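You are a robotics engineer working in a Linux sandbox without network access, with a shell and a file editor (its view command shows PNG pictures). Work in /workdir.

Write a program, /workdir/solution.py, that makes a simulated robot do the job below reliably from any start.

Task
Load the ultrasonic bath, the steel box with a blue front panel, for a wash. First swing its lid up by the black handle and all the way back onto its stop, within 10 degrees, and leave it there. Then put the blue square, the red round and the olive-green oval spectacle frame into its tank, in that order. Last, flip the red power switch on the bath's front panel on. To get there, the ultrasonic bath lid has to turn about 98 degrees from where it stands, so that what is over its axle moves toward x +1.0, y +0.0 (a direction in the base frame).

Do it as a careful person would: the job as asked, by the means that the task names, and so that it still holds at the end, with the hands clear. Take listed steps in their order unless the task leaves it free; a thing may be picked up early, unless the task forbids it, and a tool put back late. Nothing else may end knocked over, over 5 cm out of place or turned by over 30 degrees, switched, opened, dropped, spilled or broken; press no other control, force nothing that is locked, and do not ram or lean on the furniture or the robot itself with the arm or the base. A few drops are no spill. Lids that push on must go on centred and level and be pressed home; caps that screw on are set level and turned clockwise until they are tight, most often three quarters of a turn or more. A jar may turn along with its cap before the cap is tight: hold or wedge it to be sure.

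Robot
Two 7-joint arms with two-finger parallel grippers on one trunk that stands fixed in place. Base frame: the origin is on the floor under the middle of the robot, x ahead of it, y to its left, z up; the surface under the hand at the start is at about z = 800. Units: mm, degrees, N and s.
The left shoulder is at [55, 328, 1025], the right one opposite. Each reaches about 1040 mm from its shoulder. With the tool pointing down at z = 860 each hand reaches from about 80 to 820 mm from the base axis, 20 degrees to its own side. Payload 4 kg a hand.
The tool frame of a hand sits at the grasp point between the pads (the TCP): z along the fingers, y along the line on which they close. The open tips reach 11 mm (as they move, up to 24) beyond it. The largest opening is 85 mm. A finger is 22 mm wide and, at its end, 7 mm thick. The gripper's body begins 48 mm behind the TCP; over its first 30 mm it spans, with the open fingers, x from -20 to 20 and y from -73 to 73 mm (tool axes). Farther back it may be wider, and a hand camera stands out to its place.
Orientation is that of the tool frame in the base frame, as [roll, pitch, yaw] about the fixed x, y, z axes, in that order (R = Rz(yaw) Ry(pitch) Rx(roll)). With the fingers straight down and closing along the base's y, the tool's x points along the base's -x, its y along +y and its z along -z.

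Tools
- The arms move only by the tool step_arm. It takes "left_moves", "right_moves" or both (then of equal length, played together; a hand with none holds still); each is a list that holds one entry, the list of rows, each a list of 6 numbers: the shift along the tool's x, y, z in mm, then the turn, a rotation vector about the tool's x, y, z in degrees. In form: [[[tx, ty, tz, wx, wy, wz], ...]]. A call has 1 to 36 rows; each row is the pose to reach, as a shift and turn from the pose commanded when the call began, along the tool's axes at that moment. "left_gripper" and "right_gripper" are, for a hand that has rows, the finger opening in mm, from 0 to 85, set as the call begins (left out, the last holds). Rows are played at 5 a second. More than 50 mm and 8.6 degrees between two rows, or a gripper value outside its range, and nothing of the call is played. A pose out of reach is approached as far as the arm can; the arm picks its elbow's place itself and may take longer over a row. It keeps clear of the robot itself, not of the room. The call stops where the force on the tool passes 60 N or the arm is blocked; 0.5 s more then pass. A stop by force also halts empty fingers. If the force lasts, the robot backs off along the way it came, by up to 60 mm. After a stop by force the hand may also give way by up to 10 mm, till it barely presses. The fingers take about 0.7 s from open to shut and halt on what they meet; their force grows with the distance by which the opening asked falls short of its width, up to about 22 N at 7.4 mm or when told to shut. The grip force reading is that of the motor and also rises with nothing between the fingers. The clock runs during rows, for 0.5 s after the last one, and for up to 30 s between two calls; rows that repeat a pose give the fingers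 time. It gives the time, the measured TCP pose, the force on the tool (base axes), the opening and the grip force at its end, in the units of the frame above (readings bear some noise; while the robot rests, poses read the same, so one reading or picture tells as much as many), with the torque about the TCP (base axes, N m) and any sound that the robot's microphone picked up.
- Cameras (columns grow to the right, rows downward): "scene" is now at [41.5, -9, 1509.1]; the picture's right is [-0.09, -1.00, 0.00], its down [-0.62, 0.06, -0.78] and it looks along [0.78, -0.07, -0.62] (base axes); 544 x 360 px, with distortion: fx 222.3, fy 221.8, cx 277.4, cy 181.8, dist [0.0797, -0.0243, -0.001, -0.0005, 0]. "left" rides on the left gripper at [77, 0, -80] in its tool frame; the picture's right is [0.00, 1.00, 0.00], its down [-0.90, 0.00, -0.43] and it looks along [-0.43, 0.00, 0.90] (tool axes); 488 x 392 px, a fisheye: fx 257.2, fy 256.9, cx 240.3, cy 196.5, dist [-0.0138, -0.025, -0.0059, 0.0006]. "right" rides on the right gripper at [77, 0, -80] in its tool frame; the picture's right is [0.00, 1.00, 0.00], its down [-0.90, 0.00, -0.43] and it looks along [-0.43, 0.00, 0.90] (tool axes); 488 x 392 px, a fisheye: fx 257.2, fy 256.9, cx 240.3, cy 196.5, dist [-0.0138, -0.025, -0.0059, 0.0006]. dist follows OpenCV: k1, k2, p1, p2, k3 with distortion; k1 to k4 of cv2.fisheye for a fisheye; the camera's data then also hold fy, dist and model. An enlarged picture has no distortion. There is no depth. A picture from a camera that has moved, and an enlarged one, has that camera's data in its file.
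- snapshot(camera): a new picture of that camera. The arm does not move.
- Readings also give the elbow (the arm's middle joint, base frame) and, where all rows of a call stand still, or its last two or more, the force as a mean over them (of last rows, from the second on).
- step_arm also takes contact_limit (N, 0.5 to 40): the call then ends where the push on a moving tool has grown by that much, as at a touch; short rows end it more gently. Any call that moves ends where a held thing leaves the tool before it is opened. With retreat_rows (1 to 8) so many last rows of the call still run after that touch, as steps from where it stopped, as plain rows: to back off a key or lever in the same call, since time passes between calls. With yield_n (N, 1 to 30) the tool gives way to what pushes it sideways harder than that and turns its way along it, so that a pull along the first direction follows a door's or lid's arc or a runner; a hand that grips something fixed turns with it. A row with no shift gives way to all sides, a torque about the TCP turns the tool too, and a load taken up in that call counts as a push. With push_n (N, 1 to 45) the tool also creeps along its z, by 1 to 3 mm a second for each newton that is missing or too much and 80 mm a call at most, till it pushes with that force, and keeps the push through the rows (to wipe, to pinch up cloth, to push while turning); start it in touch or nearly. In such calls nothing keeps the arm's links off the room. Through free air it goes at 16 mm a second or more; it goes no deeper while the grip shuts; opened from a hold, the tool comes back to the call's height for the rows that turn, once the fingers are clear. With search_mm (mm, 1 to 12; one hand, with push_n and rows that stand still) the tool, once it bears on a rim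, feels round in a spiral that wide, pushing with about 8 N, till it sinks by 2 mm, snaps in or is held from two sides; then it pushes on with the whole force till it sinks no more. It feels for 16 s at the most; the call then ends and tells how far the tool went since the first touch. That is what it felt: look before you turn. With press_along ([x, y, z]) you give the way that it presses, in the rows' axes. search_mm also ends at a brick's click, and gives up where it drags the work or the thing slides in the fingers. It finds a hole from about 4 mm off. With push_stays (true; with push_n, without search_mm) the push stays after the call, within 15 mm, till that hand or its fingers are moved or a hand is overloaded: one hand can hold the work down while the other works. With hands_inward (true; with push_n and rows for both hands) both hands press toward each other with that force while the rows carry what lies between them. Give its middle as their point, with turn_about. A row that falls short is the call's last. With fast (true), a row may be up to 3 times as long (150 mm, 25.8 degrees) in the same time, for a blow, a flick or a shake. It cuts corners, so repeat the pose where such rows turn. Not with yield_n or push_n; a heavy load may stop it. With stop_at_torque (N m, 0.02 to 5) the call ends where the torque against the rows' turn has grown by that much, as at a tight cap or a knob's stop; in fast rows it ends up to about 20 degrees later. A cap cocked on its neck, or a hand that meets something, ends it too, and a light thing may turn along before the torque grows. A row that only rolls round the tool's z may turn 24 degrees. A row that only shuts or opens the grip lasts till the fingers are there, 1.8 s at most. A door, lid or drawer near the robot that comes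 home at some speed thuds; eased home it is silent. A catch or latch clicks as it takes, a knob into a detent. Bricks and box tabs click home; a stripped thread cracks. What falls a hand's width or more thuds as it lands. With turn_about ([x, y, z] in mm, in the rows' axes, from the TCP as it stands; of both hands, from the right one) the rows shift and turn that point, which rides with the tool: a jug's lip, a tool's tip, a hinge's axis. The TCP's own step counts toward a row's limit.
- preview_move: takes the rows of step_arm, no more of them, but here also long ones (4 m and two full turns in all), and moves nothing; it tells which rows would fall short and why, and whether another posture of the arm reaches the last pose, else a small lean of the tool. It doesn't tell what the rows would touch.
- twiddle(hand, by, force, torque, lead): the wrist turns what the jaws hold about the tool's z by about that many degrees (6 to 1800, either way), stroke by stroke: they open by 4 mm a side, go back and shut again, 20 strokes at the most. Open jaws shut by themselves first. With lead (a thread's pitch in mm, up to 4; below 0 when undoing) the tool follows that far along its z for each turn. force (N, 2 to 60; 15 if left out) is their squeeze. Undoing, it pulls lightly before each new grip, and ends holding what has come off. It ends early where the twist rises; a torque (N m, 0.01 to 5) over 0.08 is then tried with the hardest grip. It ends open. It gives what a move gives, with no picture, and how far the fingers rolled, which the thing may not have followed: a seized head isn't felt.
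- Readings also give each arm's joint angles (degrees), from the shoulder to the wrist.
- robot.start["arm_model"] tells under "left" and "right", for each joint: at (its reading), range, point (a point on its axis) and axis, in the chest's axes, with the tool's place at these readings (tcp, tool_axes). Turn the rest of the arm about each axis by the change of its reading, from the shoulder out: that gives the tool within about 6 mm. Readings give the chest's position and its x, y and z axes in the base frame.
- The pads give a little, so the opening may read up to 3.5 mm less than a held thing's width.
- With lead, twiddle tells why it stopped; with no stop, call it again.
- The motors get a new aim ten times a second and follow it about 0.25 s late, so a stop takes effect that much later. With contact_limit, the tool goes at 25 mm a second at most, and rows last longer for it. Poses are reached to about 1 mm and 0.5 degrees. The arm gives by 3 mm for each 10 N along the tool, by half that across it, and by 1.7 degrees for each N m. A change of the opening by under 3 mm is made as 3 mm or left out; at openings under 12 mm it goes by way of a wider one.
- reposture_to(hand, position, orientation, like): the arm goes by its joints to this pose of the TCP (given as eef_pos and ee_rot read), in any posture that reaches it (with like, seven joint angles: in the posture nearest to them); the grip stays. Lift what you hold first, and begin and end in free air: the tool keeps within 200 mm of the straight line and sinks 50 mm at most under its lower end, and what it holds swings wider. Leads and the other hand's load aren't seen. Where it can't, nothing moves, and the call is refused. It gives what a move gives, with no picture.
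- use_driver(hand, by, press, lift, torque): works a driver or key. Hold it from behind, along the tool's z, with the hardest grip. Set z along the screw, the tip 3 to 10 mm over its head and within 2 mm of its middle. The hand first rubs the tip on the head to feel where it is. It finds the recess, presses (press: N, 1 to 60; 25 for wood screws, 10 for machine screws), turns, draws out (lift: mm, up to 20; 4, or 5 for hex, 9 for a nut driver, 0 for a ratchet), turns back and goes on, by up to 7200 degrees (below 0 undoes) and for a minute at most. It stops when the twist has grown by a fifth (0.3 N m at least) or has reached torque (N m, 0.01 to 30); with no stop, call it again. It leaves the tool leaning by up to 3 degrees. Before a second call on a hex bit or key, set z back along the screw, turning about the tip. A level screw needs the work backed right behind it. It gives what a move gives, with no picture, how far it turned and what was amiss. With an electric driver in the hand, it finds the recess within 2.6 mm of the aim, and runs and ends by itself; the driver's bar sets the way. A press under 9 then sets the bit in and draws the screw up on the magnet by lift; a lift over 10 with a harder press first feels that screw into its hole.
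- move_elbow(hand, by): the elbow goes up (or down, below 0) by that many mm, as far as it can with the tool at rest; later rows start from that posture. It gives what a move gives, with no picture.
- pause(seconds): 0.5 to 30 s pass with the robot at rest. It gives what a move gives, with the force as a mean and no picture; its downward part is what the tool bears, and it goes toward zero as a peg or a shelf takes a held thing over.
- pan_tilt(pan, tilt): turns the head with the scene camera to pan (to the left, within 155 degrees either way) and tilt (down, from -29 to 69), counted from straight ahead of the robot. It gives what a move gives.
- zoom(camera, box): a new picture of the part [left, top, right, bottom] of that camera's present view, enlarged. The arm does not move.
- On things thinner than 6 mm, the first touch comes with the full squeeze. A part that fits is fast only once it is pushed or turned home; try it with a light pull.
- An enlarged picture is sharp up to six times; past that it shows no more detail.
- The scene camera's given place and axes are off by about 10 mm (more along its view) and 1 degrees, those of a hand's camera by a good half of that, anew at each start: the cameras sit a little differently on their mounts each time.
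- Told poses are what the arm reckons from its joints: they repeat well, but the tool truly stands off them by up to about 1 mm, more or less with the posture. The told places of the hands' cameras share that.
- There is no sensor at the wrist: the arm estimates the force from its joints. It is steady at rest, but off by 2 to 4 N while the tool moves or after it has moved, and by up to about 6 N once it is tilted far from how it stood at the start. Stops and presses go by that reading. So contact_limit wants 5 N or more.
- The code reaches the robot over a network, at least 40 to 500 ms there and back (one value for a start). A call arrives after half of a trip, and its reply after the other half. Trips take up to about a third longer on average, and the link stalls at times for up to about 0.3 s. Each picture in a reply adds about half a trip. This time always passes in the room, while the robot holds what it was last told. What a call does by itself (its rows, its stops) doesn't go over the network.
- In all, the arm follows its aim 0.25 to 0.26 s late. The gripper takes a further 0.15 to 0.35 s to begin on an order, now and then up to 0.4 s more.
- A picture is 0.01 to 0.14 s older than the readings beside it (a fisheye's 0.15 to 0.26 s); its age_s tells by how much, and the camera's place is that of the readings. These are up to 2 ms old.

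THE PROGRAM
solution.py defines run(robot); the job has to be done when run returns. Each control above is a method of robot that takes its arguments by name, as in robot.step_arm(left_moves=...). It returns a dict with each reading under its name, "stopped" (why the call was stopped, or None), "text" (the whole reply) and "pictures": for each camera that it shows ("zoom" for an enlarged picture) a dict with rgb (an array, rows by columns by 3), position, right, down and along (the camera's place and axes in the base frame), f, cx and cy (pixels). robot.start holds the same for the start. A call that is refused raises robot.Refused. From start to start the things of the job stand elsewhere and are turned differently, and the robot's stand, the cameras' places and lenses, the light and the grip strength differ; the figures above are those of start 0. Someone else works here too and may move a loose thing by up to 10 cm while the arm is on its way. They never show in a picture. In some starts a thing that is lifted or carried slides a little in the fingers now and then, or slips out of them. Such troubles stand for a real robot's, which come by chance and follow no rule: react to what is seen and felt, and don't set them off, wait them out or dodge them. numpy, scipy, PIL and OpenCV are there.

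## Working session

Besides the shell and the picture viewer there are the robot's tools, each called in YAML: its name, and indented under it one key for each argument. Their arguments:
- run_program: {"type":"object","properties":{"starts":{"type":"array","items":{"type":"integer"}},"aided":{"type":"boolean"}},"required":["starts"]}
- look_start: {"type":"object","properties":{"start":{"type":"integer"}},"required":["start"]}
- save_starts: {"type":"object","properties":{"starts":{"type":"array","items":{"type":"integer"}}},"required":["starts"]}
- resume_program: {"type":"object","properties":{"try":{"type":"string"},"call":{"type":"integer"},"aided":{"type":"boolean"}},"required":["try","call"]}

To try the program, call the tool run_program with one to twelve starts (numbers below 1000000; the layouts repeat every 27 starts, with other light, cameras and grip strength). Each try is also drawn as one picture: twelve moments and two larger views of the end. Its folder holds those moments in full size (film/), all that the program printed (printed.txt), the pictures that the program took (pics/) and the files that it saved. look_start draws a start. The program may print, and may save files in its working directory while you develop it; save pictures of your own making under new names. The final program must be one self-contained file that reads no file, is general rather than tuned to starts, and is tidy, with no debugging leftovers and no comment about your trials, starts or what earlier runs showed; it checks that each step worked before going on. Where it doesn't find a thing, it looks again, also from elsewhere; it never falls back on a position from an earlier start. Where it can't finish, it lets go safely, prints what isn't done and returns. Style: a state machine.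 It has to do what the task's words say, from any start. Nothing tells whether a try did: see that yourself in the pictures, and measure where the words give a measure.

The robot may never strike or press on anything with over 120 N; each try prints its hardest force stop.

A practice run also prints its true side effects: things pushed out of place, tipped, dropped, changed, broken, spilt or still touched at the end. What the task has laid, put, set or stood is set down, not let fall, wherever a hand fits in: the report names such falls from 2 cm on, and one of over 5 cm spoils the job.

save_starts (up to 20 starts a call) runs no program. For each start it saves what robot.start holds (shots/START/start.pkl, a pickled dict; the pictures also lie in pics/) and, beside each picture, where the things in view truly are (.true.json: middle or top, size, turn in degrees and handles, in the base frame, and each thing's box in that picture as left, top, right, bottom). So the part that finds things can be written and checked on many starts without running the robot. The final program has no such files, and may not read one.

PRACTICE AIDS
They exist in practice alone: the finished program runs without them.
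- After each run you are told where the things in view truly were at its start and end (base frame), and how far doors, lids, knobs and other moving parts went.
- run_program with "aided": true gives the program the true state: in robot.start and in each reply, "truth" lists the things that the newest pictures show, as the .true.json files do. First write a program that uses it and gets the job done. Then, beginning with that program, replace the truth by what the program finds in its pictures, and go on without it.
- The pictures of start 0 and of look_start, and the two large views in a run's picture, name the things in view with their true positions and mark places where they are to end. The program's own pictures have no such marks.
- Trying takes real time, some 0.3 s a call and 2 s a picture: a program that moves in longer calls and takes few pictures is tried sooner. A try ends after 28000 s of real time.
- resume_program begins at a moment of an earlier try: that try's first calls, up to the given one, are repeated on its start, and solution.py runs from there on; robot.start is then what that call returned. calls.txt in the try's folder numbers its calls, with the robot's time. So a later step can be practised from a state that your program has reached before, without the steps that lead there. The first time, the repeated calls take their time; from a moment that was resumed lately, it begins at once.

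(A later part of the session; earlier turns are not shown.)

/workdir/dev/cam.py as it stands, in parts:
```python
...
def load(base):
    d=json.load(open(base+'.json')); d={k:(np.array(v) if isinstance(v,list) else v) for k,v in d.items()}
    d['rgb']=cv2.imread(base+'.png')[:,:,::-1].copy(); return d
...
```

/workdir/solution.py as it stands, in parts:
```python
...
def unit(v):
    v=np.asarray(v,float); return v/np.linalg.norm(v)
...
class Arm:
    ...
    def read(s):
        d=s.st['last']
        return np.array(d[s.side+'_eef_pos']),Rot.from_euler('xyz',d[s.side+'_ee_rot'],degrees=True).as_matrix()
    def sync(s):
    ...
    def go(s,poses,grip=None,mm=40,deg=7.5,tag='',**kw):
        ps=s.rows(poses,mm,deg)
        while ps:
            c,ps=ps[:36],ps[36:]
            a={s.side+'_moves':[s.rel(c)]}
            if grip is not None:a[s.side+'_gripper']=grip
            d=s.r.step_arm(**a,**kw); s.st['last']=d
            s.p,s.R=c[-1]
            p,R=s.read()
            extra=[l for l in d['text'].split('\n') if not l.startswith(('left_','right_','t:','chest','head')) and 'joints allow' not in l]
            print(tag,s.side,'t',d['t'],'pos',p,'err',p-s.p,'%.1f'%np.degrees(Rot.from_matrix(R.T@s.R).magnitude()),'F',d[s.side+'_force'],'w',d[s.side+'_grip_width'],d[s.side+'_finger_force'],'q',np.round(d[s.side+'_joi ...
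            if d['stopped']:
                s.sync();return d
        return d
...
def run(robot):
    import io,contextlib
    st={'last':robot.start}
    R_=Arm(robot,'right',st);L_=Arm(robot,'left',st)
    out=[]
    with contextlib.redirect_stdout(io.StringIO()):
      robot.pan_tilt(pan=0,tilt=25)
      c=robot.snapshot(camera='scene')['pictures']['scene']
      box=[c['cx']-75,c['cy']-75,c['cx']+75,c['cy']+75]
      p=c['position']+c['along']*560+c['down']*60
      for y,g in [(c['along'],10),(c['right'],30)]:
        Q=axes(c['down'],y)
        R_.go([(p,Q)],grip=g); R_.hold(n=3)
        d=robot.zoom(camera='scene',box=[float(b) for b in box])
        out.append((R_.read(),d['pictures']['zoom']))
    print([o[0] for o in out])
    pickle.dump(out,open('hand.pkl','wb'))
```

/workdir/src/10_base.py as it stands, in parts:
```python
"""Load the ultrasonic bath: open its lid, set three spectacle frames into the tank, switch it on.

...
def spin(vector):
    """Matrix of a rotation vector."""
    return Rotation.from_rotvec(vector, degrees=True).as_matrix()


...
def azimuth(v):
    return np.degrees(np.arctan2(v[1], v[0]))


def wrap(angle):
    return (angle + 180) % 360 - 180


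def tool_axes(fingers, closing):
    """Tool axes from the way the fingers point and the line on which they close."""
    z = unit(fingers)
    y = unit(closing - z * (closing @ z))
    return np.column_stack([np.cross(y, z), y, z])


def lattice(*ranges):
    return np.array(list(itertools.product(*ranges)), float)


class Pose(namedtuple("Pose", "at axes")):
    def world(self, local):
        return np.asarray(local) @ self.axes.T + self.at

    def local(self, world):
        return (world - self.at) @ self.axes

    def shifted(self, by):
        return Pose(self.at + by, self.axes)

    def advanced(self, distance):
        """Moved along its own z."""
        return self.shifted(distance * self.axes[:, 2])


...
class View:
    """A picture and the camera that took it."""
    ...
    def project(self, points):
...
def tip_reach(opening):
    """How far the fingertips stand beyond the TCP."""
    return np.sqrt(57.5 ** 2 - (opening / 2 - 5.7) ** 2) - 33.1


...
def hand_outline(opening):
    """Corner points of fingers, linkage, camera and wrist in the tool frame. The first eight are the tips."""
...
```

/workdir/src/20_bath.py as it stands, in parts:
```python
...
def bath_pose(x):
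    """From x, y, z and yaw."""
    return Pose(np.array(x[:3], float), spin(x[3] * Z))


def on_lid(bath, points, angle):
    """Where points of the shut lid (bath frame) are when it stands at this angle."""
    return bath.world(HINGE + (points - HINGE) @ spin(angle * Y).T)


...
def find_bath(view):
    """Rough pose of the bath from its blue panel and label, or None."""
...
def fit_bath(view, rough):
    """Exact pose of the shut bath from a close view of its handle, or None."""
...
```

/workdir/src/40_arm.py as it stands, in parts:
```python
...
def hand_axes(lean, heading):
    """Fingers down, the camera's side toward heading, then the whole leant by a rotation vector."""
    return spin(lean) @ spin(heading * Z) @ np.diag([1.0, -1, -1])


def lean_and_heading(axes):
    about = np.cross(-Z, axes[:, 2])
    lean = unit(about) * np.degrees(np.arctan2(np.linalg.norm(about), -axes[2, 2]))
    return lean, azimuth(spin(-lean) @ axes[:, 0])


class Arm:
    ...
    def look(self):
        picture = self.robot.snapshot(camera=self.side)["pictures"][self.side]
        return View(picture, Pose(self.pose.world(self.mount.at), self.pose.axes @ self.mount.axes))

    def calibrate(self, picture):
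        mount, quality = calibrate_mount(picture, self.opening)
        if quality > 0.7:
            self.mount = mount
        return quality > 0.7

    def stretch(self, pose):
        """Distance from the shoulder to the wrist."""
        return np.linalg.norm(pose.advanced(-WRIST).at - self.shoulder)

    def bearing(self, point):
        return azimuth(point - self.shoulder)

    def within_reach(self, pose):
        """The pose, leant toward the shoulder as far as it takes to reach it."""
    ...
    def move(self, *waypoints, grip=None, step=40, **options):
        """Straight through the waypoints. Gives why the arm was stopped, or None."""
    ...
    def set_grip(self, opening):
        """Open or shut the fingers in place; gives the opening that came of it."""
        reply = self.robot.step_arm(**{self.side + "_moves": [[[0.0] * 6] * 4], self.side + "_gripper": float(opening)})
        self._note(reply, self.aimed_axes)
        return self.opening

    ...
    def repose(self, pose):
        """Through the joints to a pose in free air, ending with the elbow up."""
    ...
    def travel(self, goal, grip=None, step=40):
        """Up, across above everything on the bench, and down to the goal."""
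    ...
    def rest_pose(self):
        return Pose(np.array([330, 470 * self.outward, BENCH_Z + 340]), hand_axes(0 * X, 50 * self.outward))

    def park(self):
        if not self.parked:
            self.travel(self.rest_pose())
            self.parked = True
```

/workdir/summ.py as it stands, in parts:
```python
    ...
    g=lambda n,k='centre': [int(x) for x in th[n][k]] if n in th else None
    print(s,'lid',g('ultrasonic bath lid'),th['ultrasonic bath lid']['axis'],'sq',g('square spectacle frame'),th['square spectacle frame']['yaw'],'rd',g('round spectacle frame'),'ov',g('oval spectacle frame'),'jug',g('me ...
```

```bash
cd /workdir; cat > src/30_frames.py <<'E'


# ---------------------------------------------------------------- the spectacle frames
# A frame's own axes: x from the lenses toward the folded temples, y along its width, z up as worn.

class Spectacles:
    """Wire model of a folded frame."""

    def __init__(self, name, height, squareness):
        self.name = name
        t = np.radians(np.arange(0, 360, 15) + 7.5)
        radius = (np.abs(np.cos(t)) ** squareness + np.abs(np.sin(t)) ** squareness) ** (-1 / squareness)
        rim = np.column_stack([35.5 + 24 * radius * np.cos(t), (height / 2 - 2) * radius * np.sin(t)])
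        hinge_z = 32 - height / 2
        half = np.concatenate([rim, [[3, hinge_z - 2], [8, hinge_z - 2], [65, hinge_z]]])
        front = np.concatenate([half, half * [-1, 1]])
        self.front = np.column_stack([6 * (front[:, 0] / 65) ** 2 - 4.5, front])
        run = np.arange(6, 118, 8.0)
        drop = np.interp(run, [84, 118], [hinge_z, 2 - height / 2])
        self.temples = np.concatenate([np.column_stack([6.5 + 0 * run, 65.5 - run, drop]),
                                       np.column_stack([6.5 + 0.14 * run, 0.99 * run - 65.5, drop])])
        self.points = np.concatenate([self.front, self.temples])
E
cat > src/50_plan.py <<'E'


# ---------------------------------------------------------------- planning a frame's way into the tank

WIRE = 2.0              # half the thickness of a frame's rims and temples
APPROACH = 45.0
Grasp = namedtuple("Grasp", "point along width tip_z")
Transfer = namedtuple("Transfer", "arm pick place opening width held")


def bath_clearance(bath, points):
    """The least gap between these points and the bath with its lid open."""
    p = bath.local(points)
    beside, above = (np.abs(p[:, :2]) - BODY_HALF).max(1), p[:, 2] - RIM_Z
    inside = (TANK_HALF - np.abs(p[:, :2])).min(1)
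    body = np.maximum(np.maximum(beside, above), inside)
    lid = np.maximum(HINGE[0] - 8 + 0.14 * above - p[:, 0], np.abs(p[:, 1]) - BODY_HALF[1])
    return min(body.min(), lid.min())


def gap(a, b):
    return np.linalg.norm(a[:, None] - b[None], axis=-1).min() if len(b) else np.inf


def grasps(model, pose):
    """Pinches from above: over the bridge of a standing frame, or across a lens of one that lies."""
    along = unit(pose.axes[:, 1] * [1, 1, 0])
    across = np.cross(Z, along)
    points = pose.world(model.points)
    standing = abs(pose.axes[2, 2]) > 0.75
    for station in (0, 30, -30) if standing else (35, -35):
        part = points[np.abs(model.points[:, 1] - station) < 13]
        side = part @ across
        low, high = part[side.argmin()], part[side.argmax()]
        bridge = pose.world([0, station, 10])[2]
        level = bridge if standing else min(low[2], high[2])
        tip_z = max(level - 10, points[:, 2].min() + 1)
        point = pose.world([0, station, 0])
        point = point + across * ((side.min() + side.max()) / 2 - point @ across)
        yield Grasp(np.array([*point[:2], tip_z + 10]), along, np.ptp(side) + 2 * WIRE, tip_z)


def leaning_axes(heading, lengthwise, sideways):
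    """Hand axes over a frame: leant in the plane of the pads, then about the frame's length."""
    upright = hand_axes(0 * X, heading)
    return spin(sideways * upright[:, 0]) @ spin(lengthwise * upright[:, 1]) @ upright


def usable(arm, bath, pose, opening):
    """The arm reaches this pose and the point it approaches from, and the hand has room there."""
    heading = lean_and_heading(pose.axes)[1]
    outline = pose.world(hand_outline(opening))
    return (abs(wrap(heading - arm.bearing(pose.at))) < 140
            and max(arm.stretch(pose), arm.stretch(pose.advanced(-APPROACH))) < REACH
            and outline[24:, 2].min() > BENCH_Z + 40
            and min(bath_clearance(bath, outline), bath_clearance(bath, outline - APPROACH * pose.axes[:, 2])) > 8)


def set_downs(arm, bath, held, lengthwise, opening, slot, others):
    """Poses that stand the held frame on the tank's floor, with their costs, the cheapest first."""
    options = lattice((-10, -30), range(-90, 91, 18), range(-180, 180, 15), (0, -6, 6, -12, 12))
    skew = np.abs(wrap(2 * options[:, 2])) / 2
    costs = ((options[:, 0] + 10) / 30) ** 2 + np.abs(options[:, 1] - slot) / 24 + (skew / 30) ** 2 \
        + (options[:, 3] / 7) ** 2
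    for k in np.argsort(costs):
        x, y, heading, sideways = options[k]
        axes = bath.axes @ leaning_axes(heading, lengthwise, sideways)
        points = held @ axes.T
        foot = np.array([*(points.min(0) + points.max(0))[:2] / 2, points[:, 2].min() - WIRE])
        pose = Pose(bath.world([x, y, FLOOR_Z]) - foot, axes)
        if arm.stretch(pose) > REACH:
            continue
        points = pose.world(held)
        if ((np.abs(bath.local(points)[:, :2]) < TANK_HALF - 12).all() and usable(arm, bath, pose, opening)
                and gap(np.concatenate([points, pose.world(hand_outline(opening)[:12])]), others) > 14):
            yield costs[k], pose


def plan_transfer(arms, bath, model, pose, grasp, slot, others):
    """The arm, grip and set-down that take the least leaning, or None."""
    opening = min(grasp.width + 22, 85)
    leans = sorted(lattice(range(-36, 37, 4), range(-16, 17, 4)), key=lambda a: a[0] ** 2 + 2 * a[1] ** 2)
    best, best_cost = None, np.inf
    for arm, flip in itertools.product(arms, (0, 180)):
        heading = azimuth(grasp.along) + flip
        tried = set()
        for lengthwise, sideways in leans:
            cost = (lengthwise ** 2 + 2 * sideways ** 2) / 100 + 0.3 * arm.parked
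            if cost >= best_cost:
                break
            axes = leaning_axes(heading, lengthwise, sideways)
            pick = Pose(grasp.point, axes).advanced(10 - tip_reach(grasp.width))
            pick = pick.shifted((grasp.tip_z - pick.world(hand_outline(grasp.width)[:8])[:, 2].min()) * Z)
            if lengthwise in tried or not usable(arm, bath, pick, opening):
                continue
            tried.add(lengthwise)
            righting = axes @ leaning_axes(heading, lengthwise, 0).T
            held = pick.local(grasp.point + (pose.world(model.points) - grasp.point) @ righting.T)
            more, place = next(set_downs(arm, bath, held, lengthwise, grasp.width + 12, slot, others), (np.inf, None))
            if cost + more < best_cost:
                best, best_cost = Transfer(arm, pick, place, opening, grasp.width, held), cost + more
    return best
E
cat > dev/job_aided.py <<'E'


FRAMES = [Spectacles("square", 43, 5), Spectacles("round", 47, 2), Spectacles("oval", 40, 2.7)]
import pickle
np.set_printoptions(precision=1,suppress=True,linewidth=200)
class Spy:
    def __init__(s,r): s.r=r;s.start=r.start;s.Refused=r.Refused;s.truth={};s.log=open('log.txt','w');s.n=0;s.note(r.start);s.views=[]
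    def note(s,d):
        for t in d.get('truth') or []: s.truth[t['name']]=t
    def __getattr__(s,k):
        def f(**a):
            d=getattr(s.r,k)(**a);s.note(d);s.n+=1
            side='left' if 'left_moves' in a or a.get('hand')=='left' else 'right'
            extra=[l for l in d['text'].split('\n') if not l.startswith(('left_','right_','t:','chest','head')) and 'joints allow' not in l]
            if 't' in d: print(s.n,k,side,d['t'],d[side+'_eef_pos'],'F',d[side+'_force'],'w',d[side+'_grip_width'],'q',np.round(d[side+'_joint angles']),extra,file=s.log,flush=True)
            else: print(s.n,k,extra,file=s.log,flush=True)
            return d
        return f
    def say(s,*a): print('#',*a,file=s.log,flush=True)

def run(robot):
    robot=Spy(robot);say=robot.say
    keep=[]
    def K(tag,v):
        keep.append((tag,dict(rgb=v.rgb.astype(np.uint8),at=v.camera.at,axes=v.camera.axes,focal=v.focal,centre=v.centre,model=v.model,dist=v.dist),dict(robot.truth)));return v
    try: job(robot,say,K)
    except Trouble as e: print('TROUBLE',e)
    pickle.dump(keep,open('views.pkl','wb'))

def job(robot,say,K):
    rd=dict(robot.start)
    L,R=arms=[Arm(robot,s,rd) for s in('left','right')]
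    for a in arms:
        a.calibrate(robot.start['pictures'][a.side]);a.repose(a.rest_pose());a.parked=True
    robot.pan_tilt(pan=0,tilt=48)
    scene=K('scene',View(robot.snapshot(camera='scene')['pictures']['scene']))
    bath=find_bath(scene)
    def lid_pose(bath,angle,pitch):
        d=bath.axes@spin(pitch*Y)
        return Pose(on_lid(bath,HANDLE,angle),tool_axes(d[:,0],d[:,2])).advanced(-13)
    arm=R
    arm.travel(lid_pose(bath,0,55).advanced(-95),grip=32)
    bath=fit_bath(K('handle',arm.look()),bath)
    print('handle err',bath.world(HANDLE)-robot.truth['ultrasonic bath lid']['handles'][0],'%.2f'%azimuth(bath.axes[:,0]))
    top=next(a for a in range(85,60,-1) if arm.stretch(lid_pose(bath,a,a-22))<REACH);pitch=top-22
    g=lid_pose(bath,0,pitch)
    arm.go(g.advanced(-35));arm.move(g,contact_limit=10)
    before=arm.pose.at
    arm.set_grip(0);say('shift',arm.pose.at-before)
    arm.move(*[lid_pose(bath,a,pitch) for a in np.linspace(0,top,22)[1:]],step=30)
    arm.set_grip(17);arm.go(arm.pose.advanced(-70))
    say('lid',robot.truth['ultrasonic bath lid']['now'])
    yaw=arm.bearing(on_lid(bath,HANDLE,LID_STOP))
    def push(angle,pitch):
        axes=hand_axes(-(90-pitch)*(spin(yaw*Z)@Y),yaw)
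        return Pose(on_lid(bath,HANDLE,angle)+8*axes[:,0],axes).advanced(-tip_reach(0)-BAR_RADIUS)
    pitch=next(p for p in range(48,20,-1) if arm.stretch(push(LID_STOP+1.5,p))<REACH+4)
    arm.go(push(top,pitch).advanced(-70),grip=0);K('lid1',arm.look())
    arm.go(push(top,pitch).advanced(-12))
    r=arm.move(*[push(a,pitch) for a in np.linspace(top,LID_STOP+1.5,7)],contact_limit=10)
    arm.go(push(LID_STOP,pitch).advanced(-70));K('lid2',arm.look())
    print('top',top,'pitch',pitch,'lid',robot.truth['ultrasonic bath lid']['now'],r)
    arm.go(arm.pose.shifted([-150,0,0]));arm.park()
    K('scene2',View(robot.snapshot(camera='scene')['pictures']['scene']))
    others=np.zeros((0,3))
    def true(m):
        t=robot.truth[m.name+' spectacle frame'];return Pose(np.array(t['centre']),spin((t['yaw']+90)*Z)),t
    for m,slot in zip(FRAMES,(-72,0,72)):
        pose,t=true(m);first=pose.at
        u=scene.project(pose.at)
        K('zoom '+m.name,View(robot.zoom(camera='scene',box=[float(x) for x in(u[0]-80,u[1]-53,u[0]+80,u[1]+53)])['pictures']['zoom']))
        for attempt in range(3):
            pose,t=true(m)
            g=next(grasps(m,pose));T=plan_transfer(arms,bath,m,pose,g,slot,others);arm=T.arm
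            for a in arms:
                if a is not arm:a.park()
            say('plan',m.name,arm.side,lean_and_heading(T.pick.axes),lean_and_heading(T.place.axes),bath.local(T.place.at),T.width)
            over=arm.within_reach(Pose(g.point+175*Z,T.pick.axes))
            c=T.pick.axes[:,1]*[1,1,0];c=c*np.sign(c@(arm.shoulder-g.point))
            arm.travel(arm.within_reach(Pose(over.at+110*c,T.pick.axes)),grip=T.opening);K('side '+m.name,arm.look())
            arm.go(over);K('over '+m.name,arm.look())
            arm.go(T.pick.advanced(-APPROACH));K('hover '+m.name,arm.look())
            if np.linalg.norm(true(m)[0].at-pose.at)<4:break
            print('moved',m.name,pose.at,true(m)[1]);arm.go(over)
        r=arm.move(T.pick,contact_limit=7)
        w=arm.set_grip(0)
        r1=arm.move(arm.pose.advanced(-APPROACH));K('held '+m.name,arm.look());say(true(m)[1])
        try:
            arm.travel(T.place.advanced(-APPROACH))
        except Trouble as e:
            print('lost',m.name,e,true(m)[1]);K('lost',arm.look());arm.park();K('scene',View(robot.snapshot(camera='scene')['pictures']['scene']));print(true(m)[1]);continue
        K('held2 '+m.name,arm.look());say(true(m)[1])
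        r2=arm.move(T.place.advanced(4),contact_limit=6);w2=arm.opening
        dz=arm.pose.at-T.place.at
        arm.set_grip(w2+12)
        arm.go(arm.pose.advanced(-APPROACH),arm.within_reach(Pose(np.array([*T.place.at[:2],TRAVEL_Z]),T.place.axes)))
        K('tank '+m.name,arm.look())
        others=np.concatenate([others,T.place.world(T.held)])
        t=true(m)[1]
        print(m.name,arm.side,'w',w,w2,r,r1,r2 and r2[:30],dz,'->',bath.local(np.array(t['centre'])),t['yaw'],t['tilt'],t['foot_top_z'])
    L.park();arm=R
    d=bath.axes@spin(50*Y);ax=tool_axes(d[:,0],d[:,2])
    touch=Pose(bath.world(ROCKER_TOP)-7*ax[:,1],ax).advanced(-tip_reach(0))
    arm.travel(touch.shifted(-60*bath.axes[:,0]+40*Z),grip=0);K('sw1',arm.look())
    arm.go(touch.shifted(-12*bath.axes[:,0]))
    r=arm.move(touch.shifted(9*bath.axes[:,0]),contact_limit=15)
    arm.go(touch.shifted(-12*bath.axes[:,0]),touch.shifted(-60*bath.axes[:,0]+40*Z));K('sw2',arm.look())
    print('switch',robot.truth['ultrasonic bath power switch']['now'],r)
    arm.park();K('scene3',View(robot.snapshot(camera='scene')['pictures']['scene']))
E
cat src/10* src/20* src/30* src/40* src/50* dev/job_aided.py > solution.py
cat > dev/t_plan.py <<'E'
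import pickle,json,time,glob
exec(open('solution.py').read())
class Rb: pass
for s in range(27):
    d=pickle.load(open(f'shots/{s}/start.pkl','rb'));r=Rb();r.start=d
    th={t['name']:t for c in('scene','left','right') for t in json.load(open(f'shots/{s}/pics/000_{c}.true.json'))['things']}
    c=th['ultrasonic bath lid']['centre'];bath=bath_pose([c[0]+2,c[1],800,0])
    arms=[Arm(r,x,d) for x in('left','right')];others=np.zeros((0,3));t=time.time();o=''
    for a in arms:a.parked=True
    for m,slot in zip(FRAMES,(-72,0,72)):
        pose=Pose(np.array(th[m.name+' spectacle frame']['centre']),np.eye(3));g=next(grasps(m,pose))
        T=plan_transfer(arms,bath,m,pose,g,slot,others)
        for a in arms:a.parked=a is not T.arm
        others=np.concatenate([others,T.place.world(T.held)])
        f=lambda p:'%2.0f/%4.0f'%(np.linalg.norm(lean_and_heading(p.axes)[0]),lean_and_heading(p.axes)[1])
        o+=f' | {T.arm.side[0]} {f(T.pick)} {f(T.place)} {bath.local(T.place.at).round()}'
    print(s,o,'%.1f'%(time.time()-t))
print(g,T.pick)
E
python3 dev/t_plan.py
```

```text
0  | r 14/  91 12/   0 [-13. -70. 140.] | l  8/  90  8/ -15 [-33.   3. 139.] | l  4/  90  4/ -15 [-12.  75. 135.] 0.6
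1  | r  0/  90  0/   0 [-10. -70. 135.] | r  0/  90  0/   0 [-10.   2. 137.] | r  6/  90  4/   0 [-11.  74. 136.] 1.6
2  | r  0/  90  0/   0 [-10. -70. 135.] | r  0/  90  0/   0 [-10.   2. 137.] | r  6/  90  4/   0 [-11.  74. 136.] 3.3
3  | r  0/  90  0/   0 [-10. -70. 135.] | r  4/  90  4/   0 [-11.   2. 138.] | l  0/  90  0/   0 [-10.  74. 134.] 0.1
4  | r  0/  90  0/   0 [-10. -70. 135.] | r  0/  90  0/   0 [-10.   2. 137.] | r  0/  90  0/   0 [-10.  74. 134.] 6.4
5  | r  0/  90  0/   0 [-10. -70. 135.] | r  0/  90  0/   0 [-10.   2. 137.] | r  4/  90  4/   0 [-11.  74. 135.] 1.0
6  | r  0/  90  0/   0 [-10. -70. 135.] | r  0/  90  0/   0 [-10.   2. 137.] | r  0/  90  0/   0 [-10.  74. 134.] 0.1
7  | r 13/  90 12/   0 [-13. -70. 139.] | l  8/  90  8/ -15 [-33.   3. 139.] | l  4/  90  4/ -15 [-12.  75. 135.] 0.6
8  | r  4/  90  4/   0 [-11. -70. 136.] | r  9/  90  8/   0 [-12.   2. 140.] | l  4/  90  4/   0 [-11.  74. 135.] 0.3
9  | r  4/  90  4/   0 [-11. -70. 136.] | r  9/  90  8/   0 [-12.   2. 140.] | l  8/  90  8/ -15 [-13.  75. 135.] 1.4
10  | l  4/  90  4/-180 [-31. -74. 136.] | l  0/  90  0/   0 [-10.   2. 137.] | l  0/  90  0/   0 [-10.  74. 134.] 0.0
11  | r  0/  90  0/   0 [-10. -70. 135.] | r  6/  90  4/   0 [-11.   2. 139.] | l  4/  90  4/   0 [-11.  74. 135.] 0.3
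12  | r  0/  90  0/   0 [-10. -70. 135.] | r  0/  90  0/   0 [-10.   2. 137.] | r  0/  90  0/   0 [-10.  74. 134.] 1.0
13  | r  0/  90  0/   0 [-10. -70. 135.] | r  0/  90  0/   0 [-10.   2. 137.] | r  0/  90  0/   0 [-10.  74. 134.] 0.1
14  | r  0/  90  0/   0 [-10. -70. 135.] | r  4/  90  4/   0 [-11.   2. 138.] | l  4/  90  4/   0 [-11.  74. 135.] 0.3
15  | r  0/  90  0/   0 [-10. -70. 135.] | r  0/  90  0/   0 [-10.   2. 137.] | r  6/  90  4/   0 [-11.  74. 136.] 2.0
16  | r 13/  90 12/   0 [-13. -70. 139.] | l  8/  90  8/   0 [-32.   2. 139.] | l  4/  90  4/   0 [-11.  74. 135.] 0.3
17  | r  0/  90  0/   0 [-10. -70. 135.] | r  0/  90  0/   0 [-10.   2. 137.] | r  0/  90  0/   0 [-10.  74. 134.] 0.1
18  | r  0/  90  0/   0 [-10. -70. 135.] | r  0/  90  0/   0 [-10.   2. 137.] | r  0/  90  0/   0 [-10.  74. 134.] 1.5
19  | r  0/  90  0/   0 [-10. -70. 135.] | r  6/  90  4/   0 [-11.   2. 139.] | l  4/  90  4/   0 [-11.  74. 135.] 0.3
20  | r  0/  90  0/   0 [-10. -70. 135.] | r  0/  90  0/   0 [-10.   2. 137.] | r  0/  90  0/   0 [-10.  74. 134.] 3.2
21  | r  0/  90  0/   0 [-10. -70. 135.] | r  0/  90  0/   0 [-10.   2. 137.] | r  6/  90  4/   0 [-11.  74. 136.] 3.2
22  | r  0/  90  0/   0 [-10. -70. 135.] | r  0/  90  0/   0 [-10.   2. 137.] | r  0/  90  0/   0 [-10.  74. 134.] 1.0
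23  | r  0/  90  0/   0 [-10. -70. 135.] | r  0/  90  0/   0 [-10.   2. 137.] | r  0/  90  0/   0 [-10.  74. 134.] 6.8
24  | r  0/  90  0/   0 [-10. -70. 135.] | r  0/  90  0/   0 [-10.   2. 137.] | r  0/  90  0/   0 [-10.  74. 134.] 1.0
25  | r  0/  90  0/   0 [-10. -70. 135.] | r  6/  90  4/   0 [-11.   2. 139.] | l  0/  90  0/   0 [-10.  74. 134.] 0.1
26  | r  0/  90  0/   0 [-10. -70. 135.] | r  0/  90  0/   0 [-10.   2. 137.] | r  4/  90  4/   0 [-11.  74. 135.] 0.9
Grasp(point=array([596.5, 130. , 834. ]), along=array([0., 1., 0.]), width=np.float64(25.907218934911157), tip_z=np.float64(824.0)) Pose(at=array([596.5, 129. , 848.6]), axes=array([[ 0. ,  1. ,  0. ],
       [ 1. , -0. ,  0.1],
       [ 0.1,  0. , -1. ]]))
```

```bash
cd /workdir && ls && cat src/10_base.py
```

```text
dev
mont.py
pics
runs
shots
solution.py
src
start0
summ.py
"""Load the ultrasonic bath: open its lid, set three spectacle frames into the tank, switch it on.

Lengths are in mm and angles in degrees. A pose is a position and a matrix whose columns are the
axes, both in the base frame. The job itself is the state machine at the end of the file.
"""
import itertools
from collections import Counter, namedtuple

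import cv2
import numpy as np
from scipy.spatial.transform import Rotation

X, Y, Z = np.eye(3)
BENCH_Z = 800.0


# ---------------------------------------------------------------- geometry

def unit(v):
    v = np.asarray(v, float)
    return v / np.maximum(np.linalg.norm(v, axis=-1, keepdims=True), 1e-12)


def spin(vector):
    """Matrix of a rotation vector."""
    return Rotation.from_rotvec(vector, degrees=True).as_matrix()


def spin_of(matrix):
    """Rotation vector of a matrix."""
    return Rotation.from_matrix(matrix).as_rotvec(degrees=True)


def azimuth(v):
    return np.degrees(np.arctan2(v[1], v[0]))


def wrap(angle):
    return (angle + 180) % 360 - 180


def tool_axes(fingers, closing):
    """Tool axes from the way the fingers point and the line on which they close."""
    z = unit(fingers)
    y = unit(closing - z * (closing @ z))
    return np.column_stack([np.cross(y, z), y, z])


def lattice(*ranges):
    return np.array(list(itertools.product(*ranges)), float)


class Pose(namedtuple("Pose", "at axes")):
    def world(self, local):
        return np.asarray(local) @ self.axes.T + self.at

    def local(self, world):
        return (world - self.at) @ self.axes

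    def shifted(self, by):
        return Pose(self.at + by, self.axes)

    def advanced(self, distance):
        """Moved along its own z."""
        return self.shifted(distance * self.axes[:, 2])


# ---------------------------------------------------------------- pictures

class View:
    """A picture and the camera that took it."""

    def __init__(self, picture, camera=None):
        self.rgb = picture["rgb"].astype(np.float32)
        self.camera = camera or Pose(np.asarray(picture["position"], float),
                                     np.column_stack([picture[k] for k in ("right", "down", "along")]))
        self.focal = np.array([picture["f"], picture.get("fy", picture["f"])])
        self.centre = np.array([picture["cx"], picture["cy"]])
        self.model = picture.get("model")
        self.dist = picture.get("dist")

    def project(self, points):
        c = self.camera.local(points)
        if self.model == "fisheye":
            r = np.maximum(np.hypot(c[..., 0], c[..., 1]), 1e-9)
            t = np.arctan2(r, c[..., 2])
            bent = t * np.polyval([*self.dist[::-1], 1], np.minimum(t * t, 2.0))
            return c[..., :2] * (bent / r)[..., None] * self.focal + self.centre
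        xy = c[..., :2] / np.maximum(c[..., 2:], 1.0)
        if self.model == "radial":
            r2 = np.minimum((xy ** 2).sum(-1, keepdims=True), 3.0)
            xy = xy * (1 + self.dist[0] * r2 + self.dist[1] * r2 ** 2)
        return xy * self.focal + self.centre

    def scale(self, point):
        """Pixels per mm at a point."""
        return self.focal[0] / np.linalg.norm(point - self.camera.at)

    def brightness(self):
        return self.rgb.max(2) + 10

    def colour(self):
        """Log ratios of red and of blue to green; the brightness drops out of them."""
        r, g, b = np.log(blur(self.rgb, 0.6) + 12).transpose(2, 0, 1)
        return r - g, b - g


def blur(image, sigma):
    return cv2.GaussianBlur(image, (0, 0), sigma)


def ramp(value, zero, one):
    return np.clip((value - zero) / (one - zero), 0, 1).astype(np.float32)


def sample(image, pixels, outside=0.0):
    flat = pixels.reshape(-1, 2).astype(np.float32)
    width = min(len(flat), 4096)
    grid = np.vstack([flat, flat[:-len(flat) % width]]).reshape(-1, width, 2)
    values = cv2.remap(image, grid, None, cv2.INTER_LINEAR, borderMode=cv2.BORDER_CONSTANT, borderValue=outside)
    return values.ravel()[:len(flat)].reshape(pixels.shape[:-1])


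def climb(score, start, steps, rounds=4):
    """Pattern search for the highest score; the steps halve from round to round."""
    x, steps = np.array(start, float), np.array(steps, float)
    best = score(x)
    for _ in range(rounds):
        for _ in range(20):
            before = x
            for step in np.diag(steps):
                for trial in (x + step, x - step):
                    value = score(trial)
                    if value > best:
                        x, best = trial, value
                        break
            if x is before:
                break
            value = score(2 * x - before)
            if value > best:
                x, best = 2 * x - before, value
        steps = steps / 2
    return x, best


def edge(a, b, bright, count):
    """Marks on a straight edge: each a point, one further along it and one to its bright side."""
    points = np.linspace(a, b, count)
    return np.stack([points, points + 0.2 * unit(np.subtract(b, a)), points + 0.2 * unit(bright)], 1)


def edge_pixels(view, marks):
    """Where edge marks lie in a picture, and the direction from dark to bright there."""
    here, onward, bright = np.moveaxis(view.project(marks), -2, 0)
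    normal = unit(onward - here)[..., ::-1] * [1, -1]
    return here, normal * np.sign(((bright - here) * normal).sum(-1, keepdims=True))


def edge_contrast(image, pixels, normals, gap):
    ratio = sample(image, pixels + gap * normals, np.nan) / sample(image, pixels - gap * normals, np.nan)
    return np.tanh(4 * np.nan_to_num(np.log(ratio))).mean(-1)


def fit_edges(image, edges, start, spread, reaches=(4, 3, 2, 2)):
    """Robust fit of x so that edges(x) lie on the picture's edges. Gives x and the share that does."""
    x, spread = np.array(start, float), np.array(spread, float)
    for reach in reaches:
        pixels, normals = edges(x)
        t = np.arange(-reach - 1, reach + 1.01, 0.25)
        profile = sample(image, pixels[:, None] + t[:, None] * normals[:, None], np.nan)
        slope = np.nan_to_num((profile[:, 8:] - profile[:, :-8]) / profile.mean(1, keepdims=True))
        t = t[4:-4]
        peak = (slope * np.exp(-0.5 * (t / reach) ** 2)).argmax(1)
        slope = slope * (np.abs(t - t[peak][:, None]) <= 1.5)
        mass = np.maximum(slope - 0.6 * slope.max(1, keepdims=True), 0) + 1e-9
        offset = mass @ t / mass.sum(1)
        strength = ramp(slope.max(1), 0.05, 0.15)
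        jacobian = np.column_stack([((edges(x + d / 100)[0] - pixels) * normals).sum(1) * 100
                                    for d in np.diag(spread)])
        step = np.zeros(len(x))
        for k in range(8):
            weight = strength / (1 + ((offset - jacobian @ step) / max(0.5, reach / 2 ** k)) ** 2)
            step = np.linalg.solve(jacobian.T @ (weight[:, None] * jacobian) + np.eye(len(x)),
                                   jacobian.T @ (weight * offset) - (x - start) / spread)
        x = x + step * spread
    return x, np.mean((np.abs(offset - jacobian @ step) < 1) & (strength > 0.3))


# ---------------------------------------------------------------- the hand

NOMINAL_MOUNT = Pose(np.array([77.0, 0, -80]), spin(-25.5 * Y) @ spin(90 * Z))


def tip_reach(opening):
    """How far the fingertips stand beyond the TCP."""
    return np.sqrt(57.5 ** 2 - (opening / 2 - 5.7) ** 2) - 33.1


def calibrate_mount(picture, opening):
    """The hand camera's pose in the tool frame, from where the fingertips show. Also the fit's quality."""
    tip, side = tip_reach(opening), opening / 2
    marks = np.concatenate([edge((-11, side, tip - 30), (-11, side, tip - 2), -Y, 14),
                            edge((-9, side, tip), (9, side, tip), Z, 10),
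                            edge((11, side + 1.3, tip - 35), (11, side + 1.3, tip - 3), Y, 14),
                            edge((11, side + 6.7, tip - 35), (11, side + 6.7, tip - 12), -Y, 10)])
    marks = np.concatenate([marks, marks * [1, -1, 1]])
    view = View(picture, NOMINAL_MOUNT)
    image = view.brightness()
    shifts = lattice(*[range(-18, 19, 2)] * 3)
    contrast = edge_contrast(blur(image, 1.2), *edge_pixels(view, marks - shifts[:, None, None]), 1.5)

    def mount(x):
        return Pose(NOMINAL_MOUNT.at + x[:3], NOMINAL_MOUNT.axes @ spin(x[3:]))

    def edges(x):
        view.camera = mount(x)
        return edge_pixels(view, marks)

    x, quality = fit_edges(blur(image, 0.6), edges, [*shifts[contrast.argmax()], 0, 0, 0], [5, 5, 5, 0.2, 0.2, 0.5])
    return mount(x), quality


def hand_outline(opening):
    """Corner points of fingers, linkage, camera and wrist in the tool frame. The first eight are the tips."""
    tip, side = tip_reach(opening), opening / 2
    both = (-1, 1)
    return np.concatenate([lattice((-11, 11), (-side - 7, -side, side, side + 7), [tip]),
                           lattice((-12, 12), (-side - 15, side + 15), [tip - 36]),
                           lattice((-19, 19), (-side - 32, side + 32), [tip - 47]),
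                           lattice((-19, 19), (-70, 70), (-62, -88)),
                           lattice((-58, 0, 68, 102), (-22, 22), (-75, -112)),
                           lattice((45, 82), (-50, 50), (-118, -146)),
                           *[lattice([42 * s], [0], (-150, -220, -310)) for s in both],
                           *[lattice([0], [42 * s], (-150, -220, -310)) for s in both]])
```

```bash
cd /workdir && cat src/20_bath.py src/30_frames.py
```

```text
# ---------------------------------------------------------------- the bath
# Its frame: the origin on the bench under the tank's middle, x toward the hinge, z up.

HINGE = np.array([132.0, 0, 188])
HANDLE = np.array([-116.0, 0, 220])
BAR_RADIUS = 5.0
LID_STOP = 98.0
ROCKER_TOP = np.array([-145.0, 135, 55])
RIM_Z, FLOOR_Z = 182.0, 90.0
BODY_HALF = np.array([136.0, 172])
TANK_HALF = np.array([108.0, 148])


def bath_pose(x):
    """From x, y, z and yaw."""
    return Pose(np.array(x[:3], float), spin(x[3] * Z))


def on_lid(bath, points, angle):
    """Where points of the shut lid (bath frame) are when it stands at this angle."""
    return bath.world(HINGE + (points - HINGE) @ spin(angle * Y).T)


def best_placing(score, places, yaws):
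    """The best of all level poses; score(place) rates them once place(points) has put points there."""
    best = (-np.inf, None)
    for yaw in yaws:
        values = score(lambda points: points @ spin(yaw * Z).T + places[:, None])
        best = max(best, (values.max(), [*places[values.argmax()], yaw]), key=lambda b: b[0])
    return best


def find_bath(view):
    """Rough pose of the bath from its blue panel and label, or None."""
    red, blue = view.colour()
    mask = ramp(blue - red, 0.45, 0.8) * ramp(blue, 0.0, 0.15)
    blues = np.concatenate([lattice([-136], (-150, -95, -70, 20, 105, 150), (25, 50, 75)),
                            lattice([-136], range(-60, 21, 20), (20, 80)),
                            lattice([-130], range(-80, 81, 20), (112, 155))])
    others = np.concatenate([lattice([-136], (-175, 175), (25, 50, 75)),
                             lattice([-130], (-140, -110, 110, 140), (112, 135, 155)),
                             lattice([-136], range(-140, 141, 40), (-15, 190))])

    def scorer(image):
        return lambda place: (sample(image, view.project(place(blues))).mean(-1)
                              - sample(image, view.project(place(others))).mean(-1))

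    places = lattice(range(400, 951, 15), range(-600, 601, 15), [BENCH_Z])
    _, rough = best_placing(scorer(blur(mask, 2.0)), places, range(-30, 31, 10))
    sharp = scorer(blur(mask, 0.8))
    x, quality = climb(lambda x: sharp(bath_pose(x).world), rough, [8, 8, 0, 4])
    return bath_pose(x) if quality > 0.3 else None


def handle_line():
    """Middle line of the handle, from foot to foot."""
    arc = np.radians([0, 30, 60, 90])
    half = np.concatenate([lattice([40], (-26, -22, -18, -14)),
                           np.column_stack([30 + 10 * np.cos(arc), 10 * np.sin(arc) - 10]),
                           lattice(range(26, 0, -4), [0])])
    whole = np.concatenate([half, half[::-1] * [-1, 1]])
    return HANDLE + np.column_stack([np.zeros(len(whole)), whole])


def tube_edges(view, line, radius=BAR_RADIUS):
    """Both outlines of a dark tube with this middle line."""
    along = unit(np.gradient(line, axis=-2))
    out = unit(np.cross(along, line - view.camera.at))
    marks = [np.stack([line + s * radius * out, line + s * radius * out + 0.2 * along,
                       line + s * (radius + 0.2) * out], -2) for s in (-1, 1)]
    return edge_pixels(view, np.concatenate(marks, -3))


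def fit_bath(view, rough):
    """Exact pose of the shut bath from a close view of its handle, or None."""
    image, line = view.brightness(), handle_line()
    soft = blur(image, 1.5)
    places = rough.at + lattice(range(-60, 61, 3), range(-60, 61, 3), [0])
    yaws = azimuth(rough.axes[:, 0]) + np.arange(-12, 13, 4)
    _, start = best_placing(lambda place: edge_contrast(soft, *tube_edges(view, place(line)), 3), places, yaws)
    level = bath_pose(start)
    bar = level.world(HANDLE)

    def pose(x):
        axes = spin(x[3] * Z) @ level.axes
        return Pose(bar + x[:3] - axes @ HANDLE, axes)

    x, quality = fit_edges(blur(image, 0.6), lambda x: tube_edges(view, pose(x).world(line), x[4]),
                           [0, 0, 0, 0, BAR_RADIUS], [10, 10, 4, 5, 1], (6, 4, 3, 2, 2))
    return pose(x) if quality > 0.6 else None


# ---------------------------------------------------------------- the spectacle frames
# A frame's own axes: x from the lenses toward the folded temples, y along its width, z up as worn.

class Spectacles:
    """Wire model of a folded frame."""

    def __init__(self, name, height, squareness):
        self.name = name
        t = np.radians(np.arange(0, 360, 15) + 7.5)
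        radius = (np.abs(np.cos(t)) ** squareness + np.abs(np.sin(t)) ** squareness) ** (-1 / squareness)
        rim = np.column_stack([35.5 + 24 * radius * np.cos(t), (height / 2 - 2) * radius * np.sin(t)])
        hinge_z = 32 - height / 2
        half = np.concatenate([rim, [[3, hinge_z - 2], [8, hinge_z - 2], [65, hinge_z]]])
        front = np.concatenate([half, half * [-1, 1]])
        self.front = np.column_stack([6 * (front[:, 0] / 65) ** 2 - 4.5, front])
        run = np.arange(6, 118, 8.0)
        drop = np.interp(run, [84, 118], [hinge_z, 2 - height / 2])
        self.temples = np.concatenate([np.column_stack([6.5 + 0 * run, 65.5 - run, drop]),
                                       np.column_stack([6.5 + 0.14 * run, 0.99 * run - 65.5, drop])])
        self.points = np.concatenate([self.front, self.temples])
```

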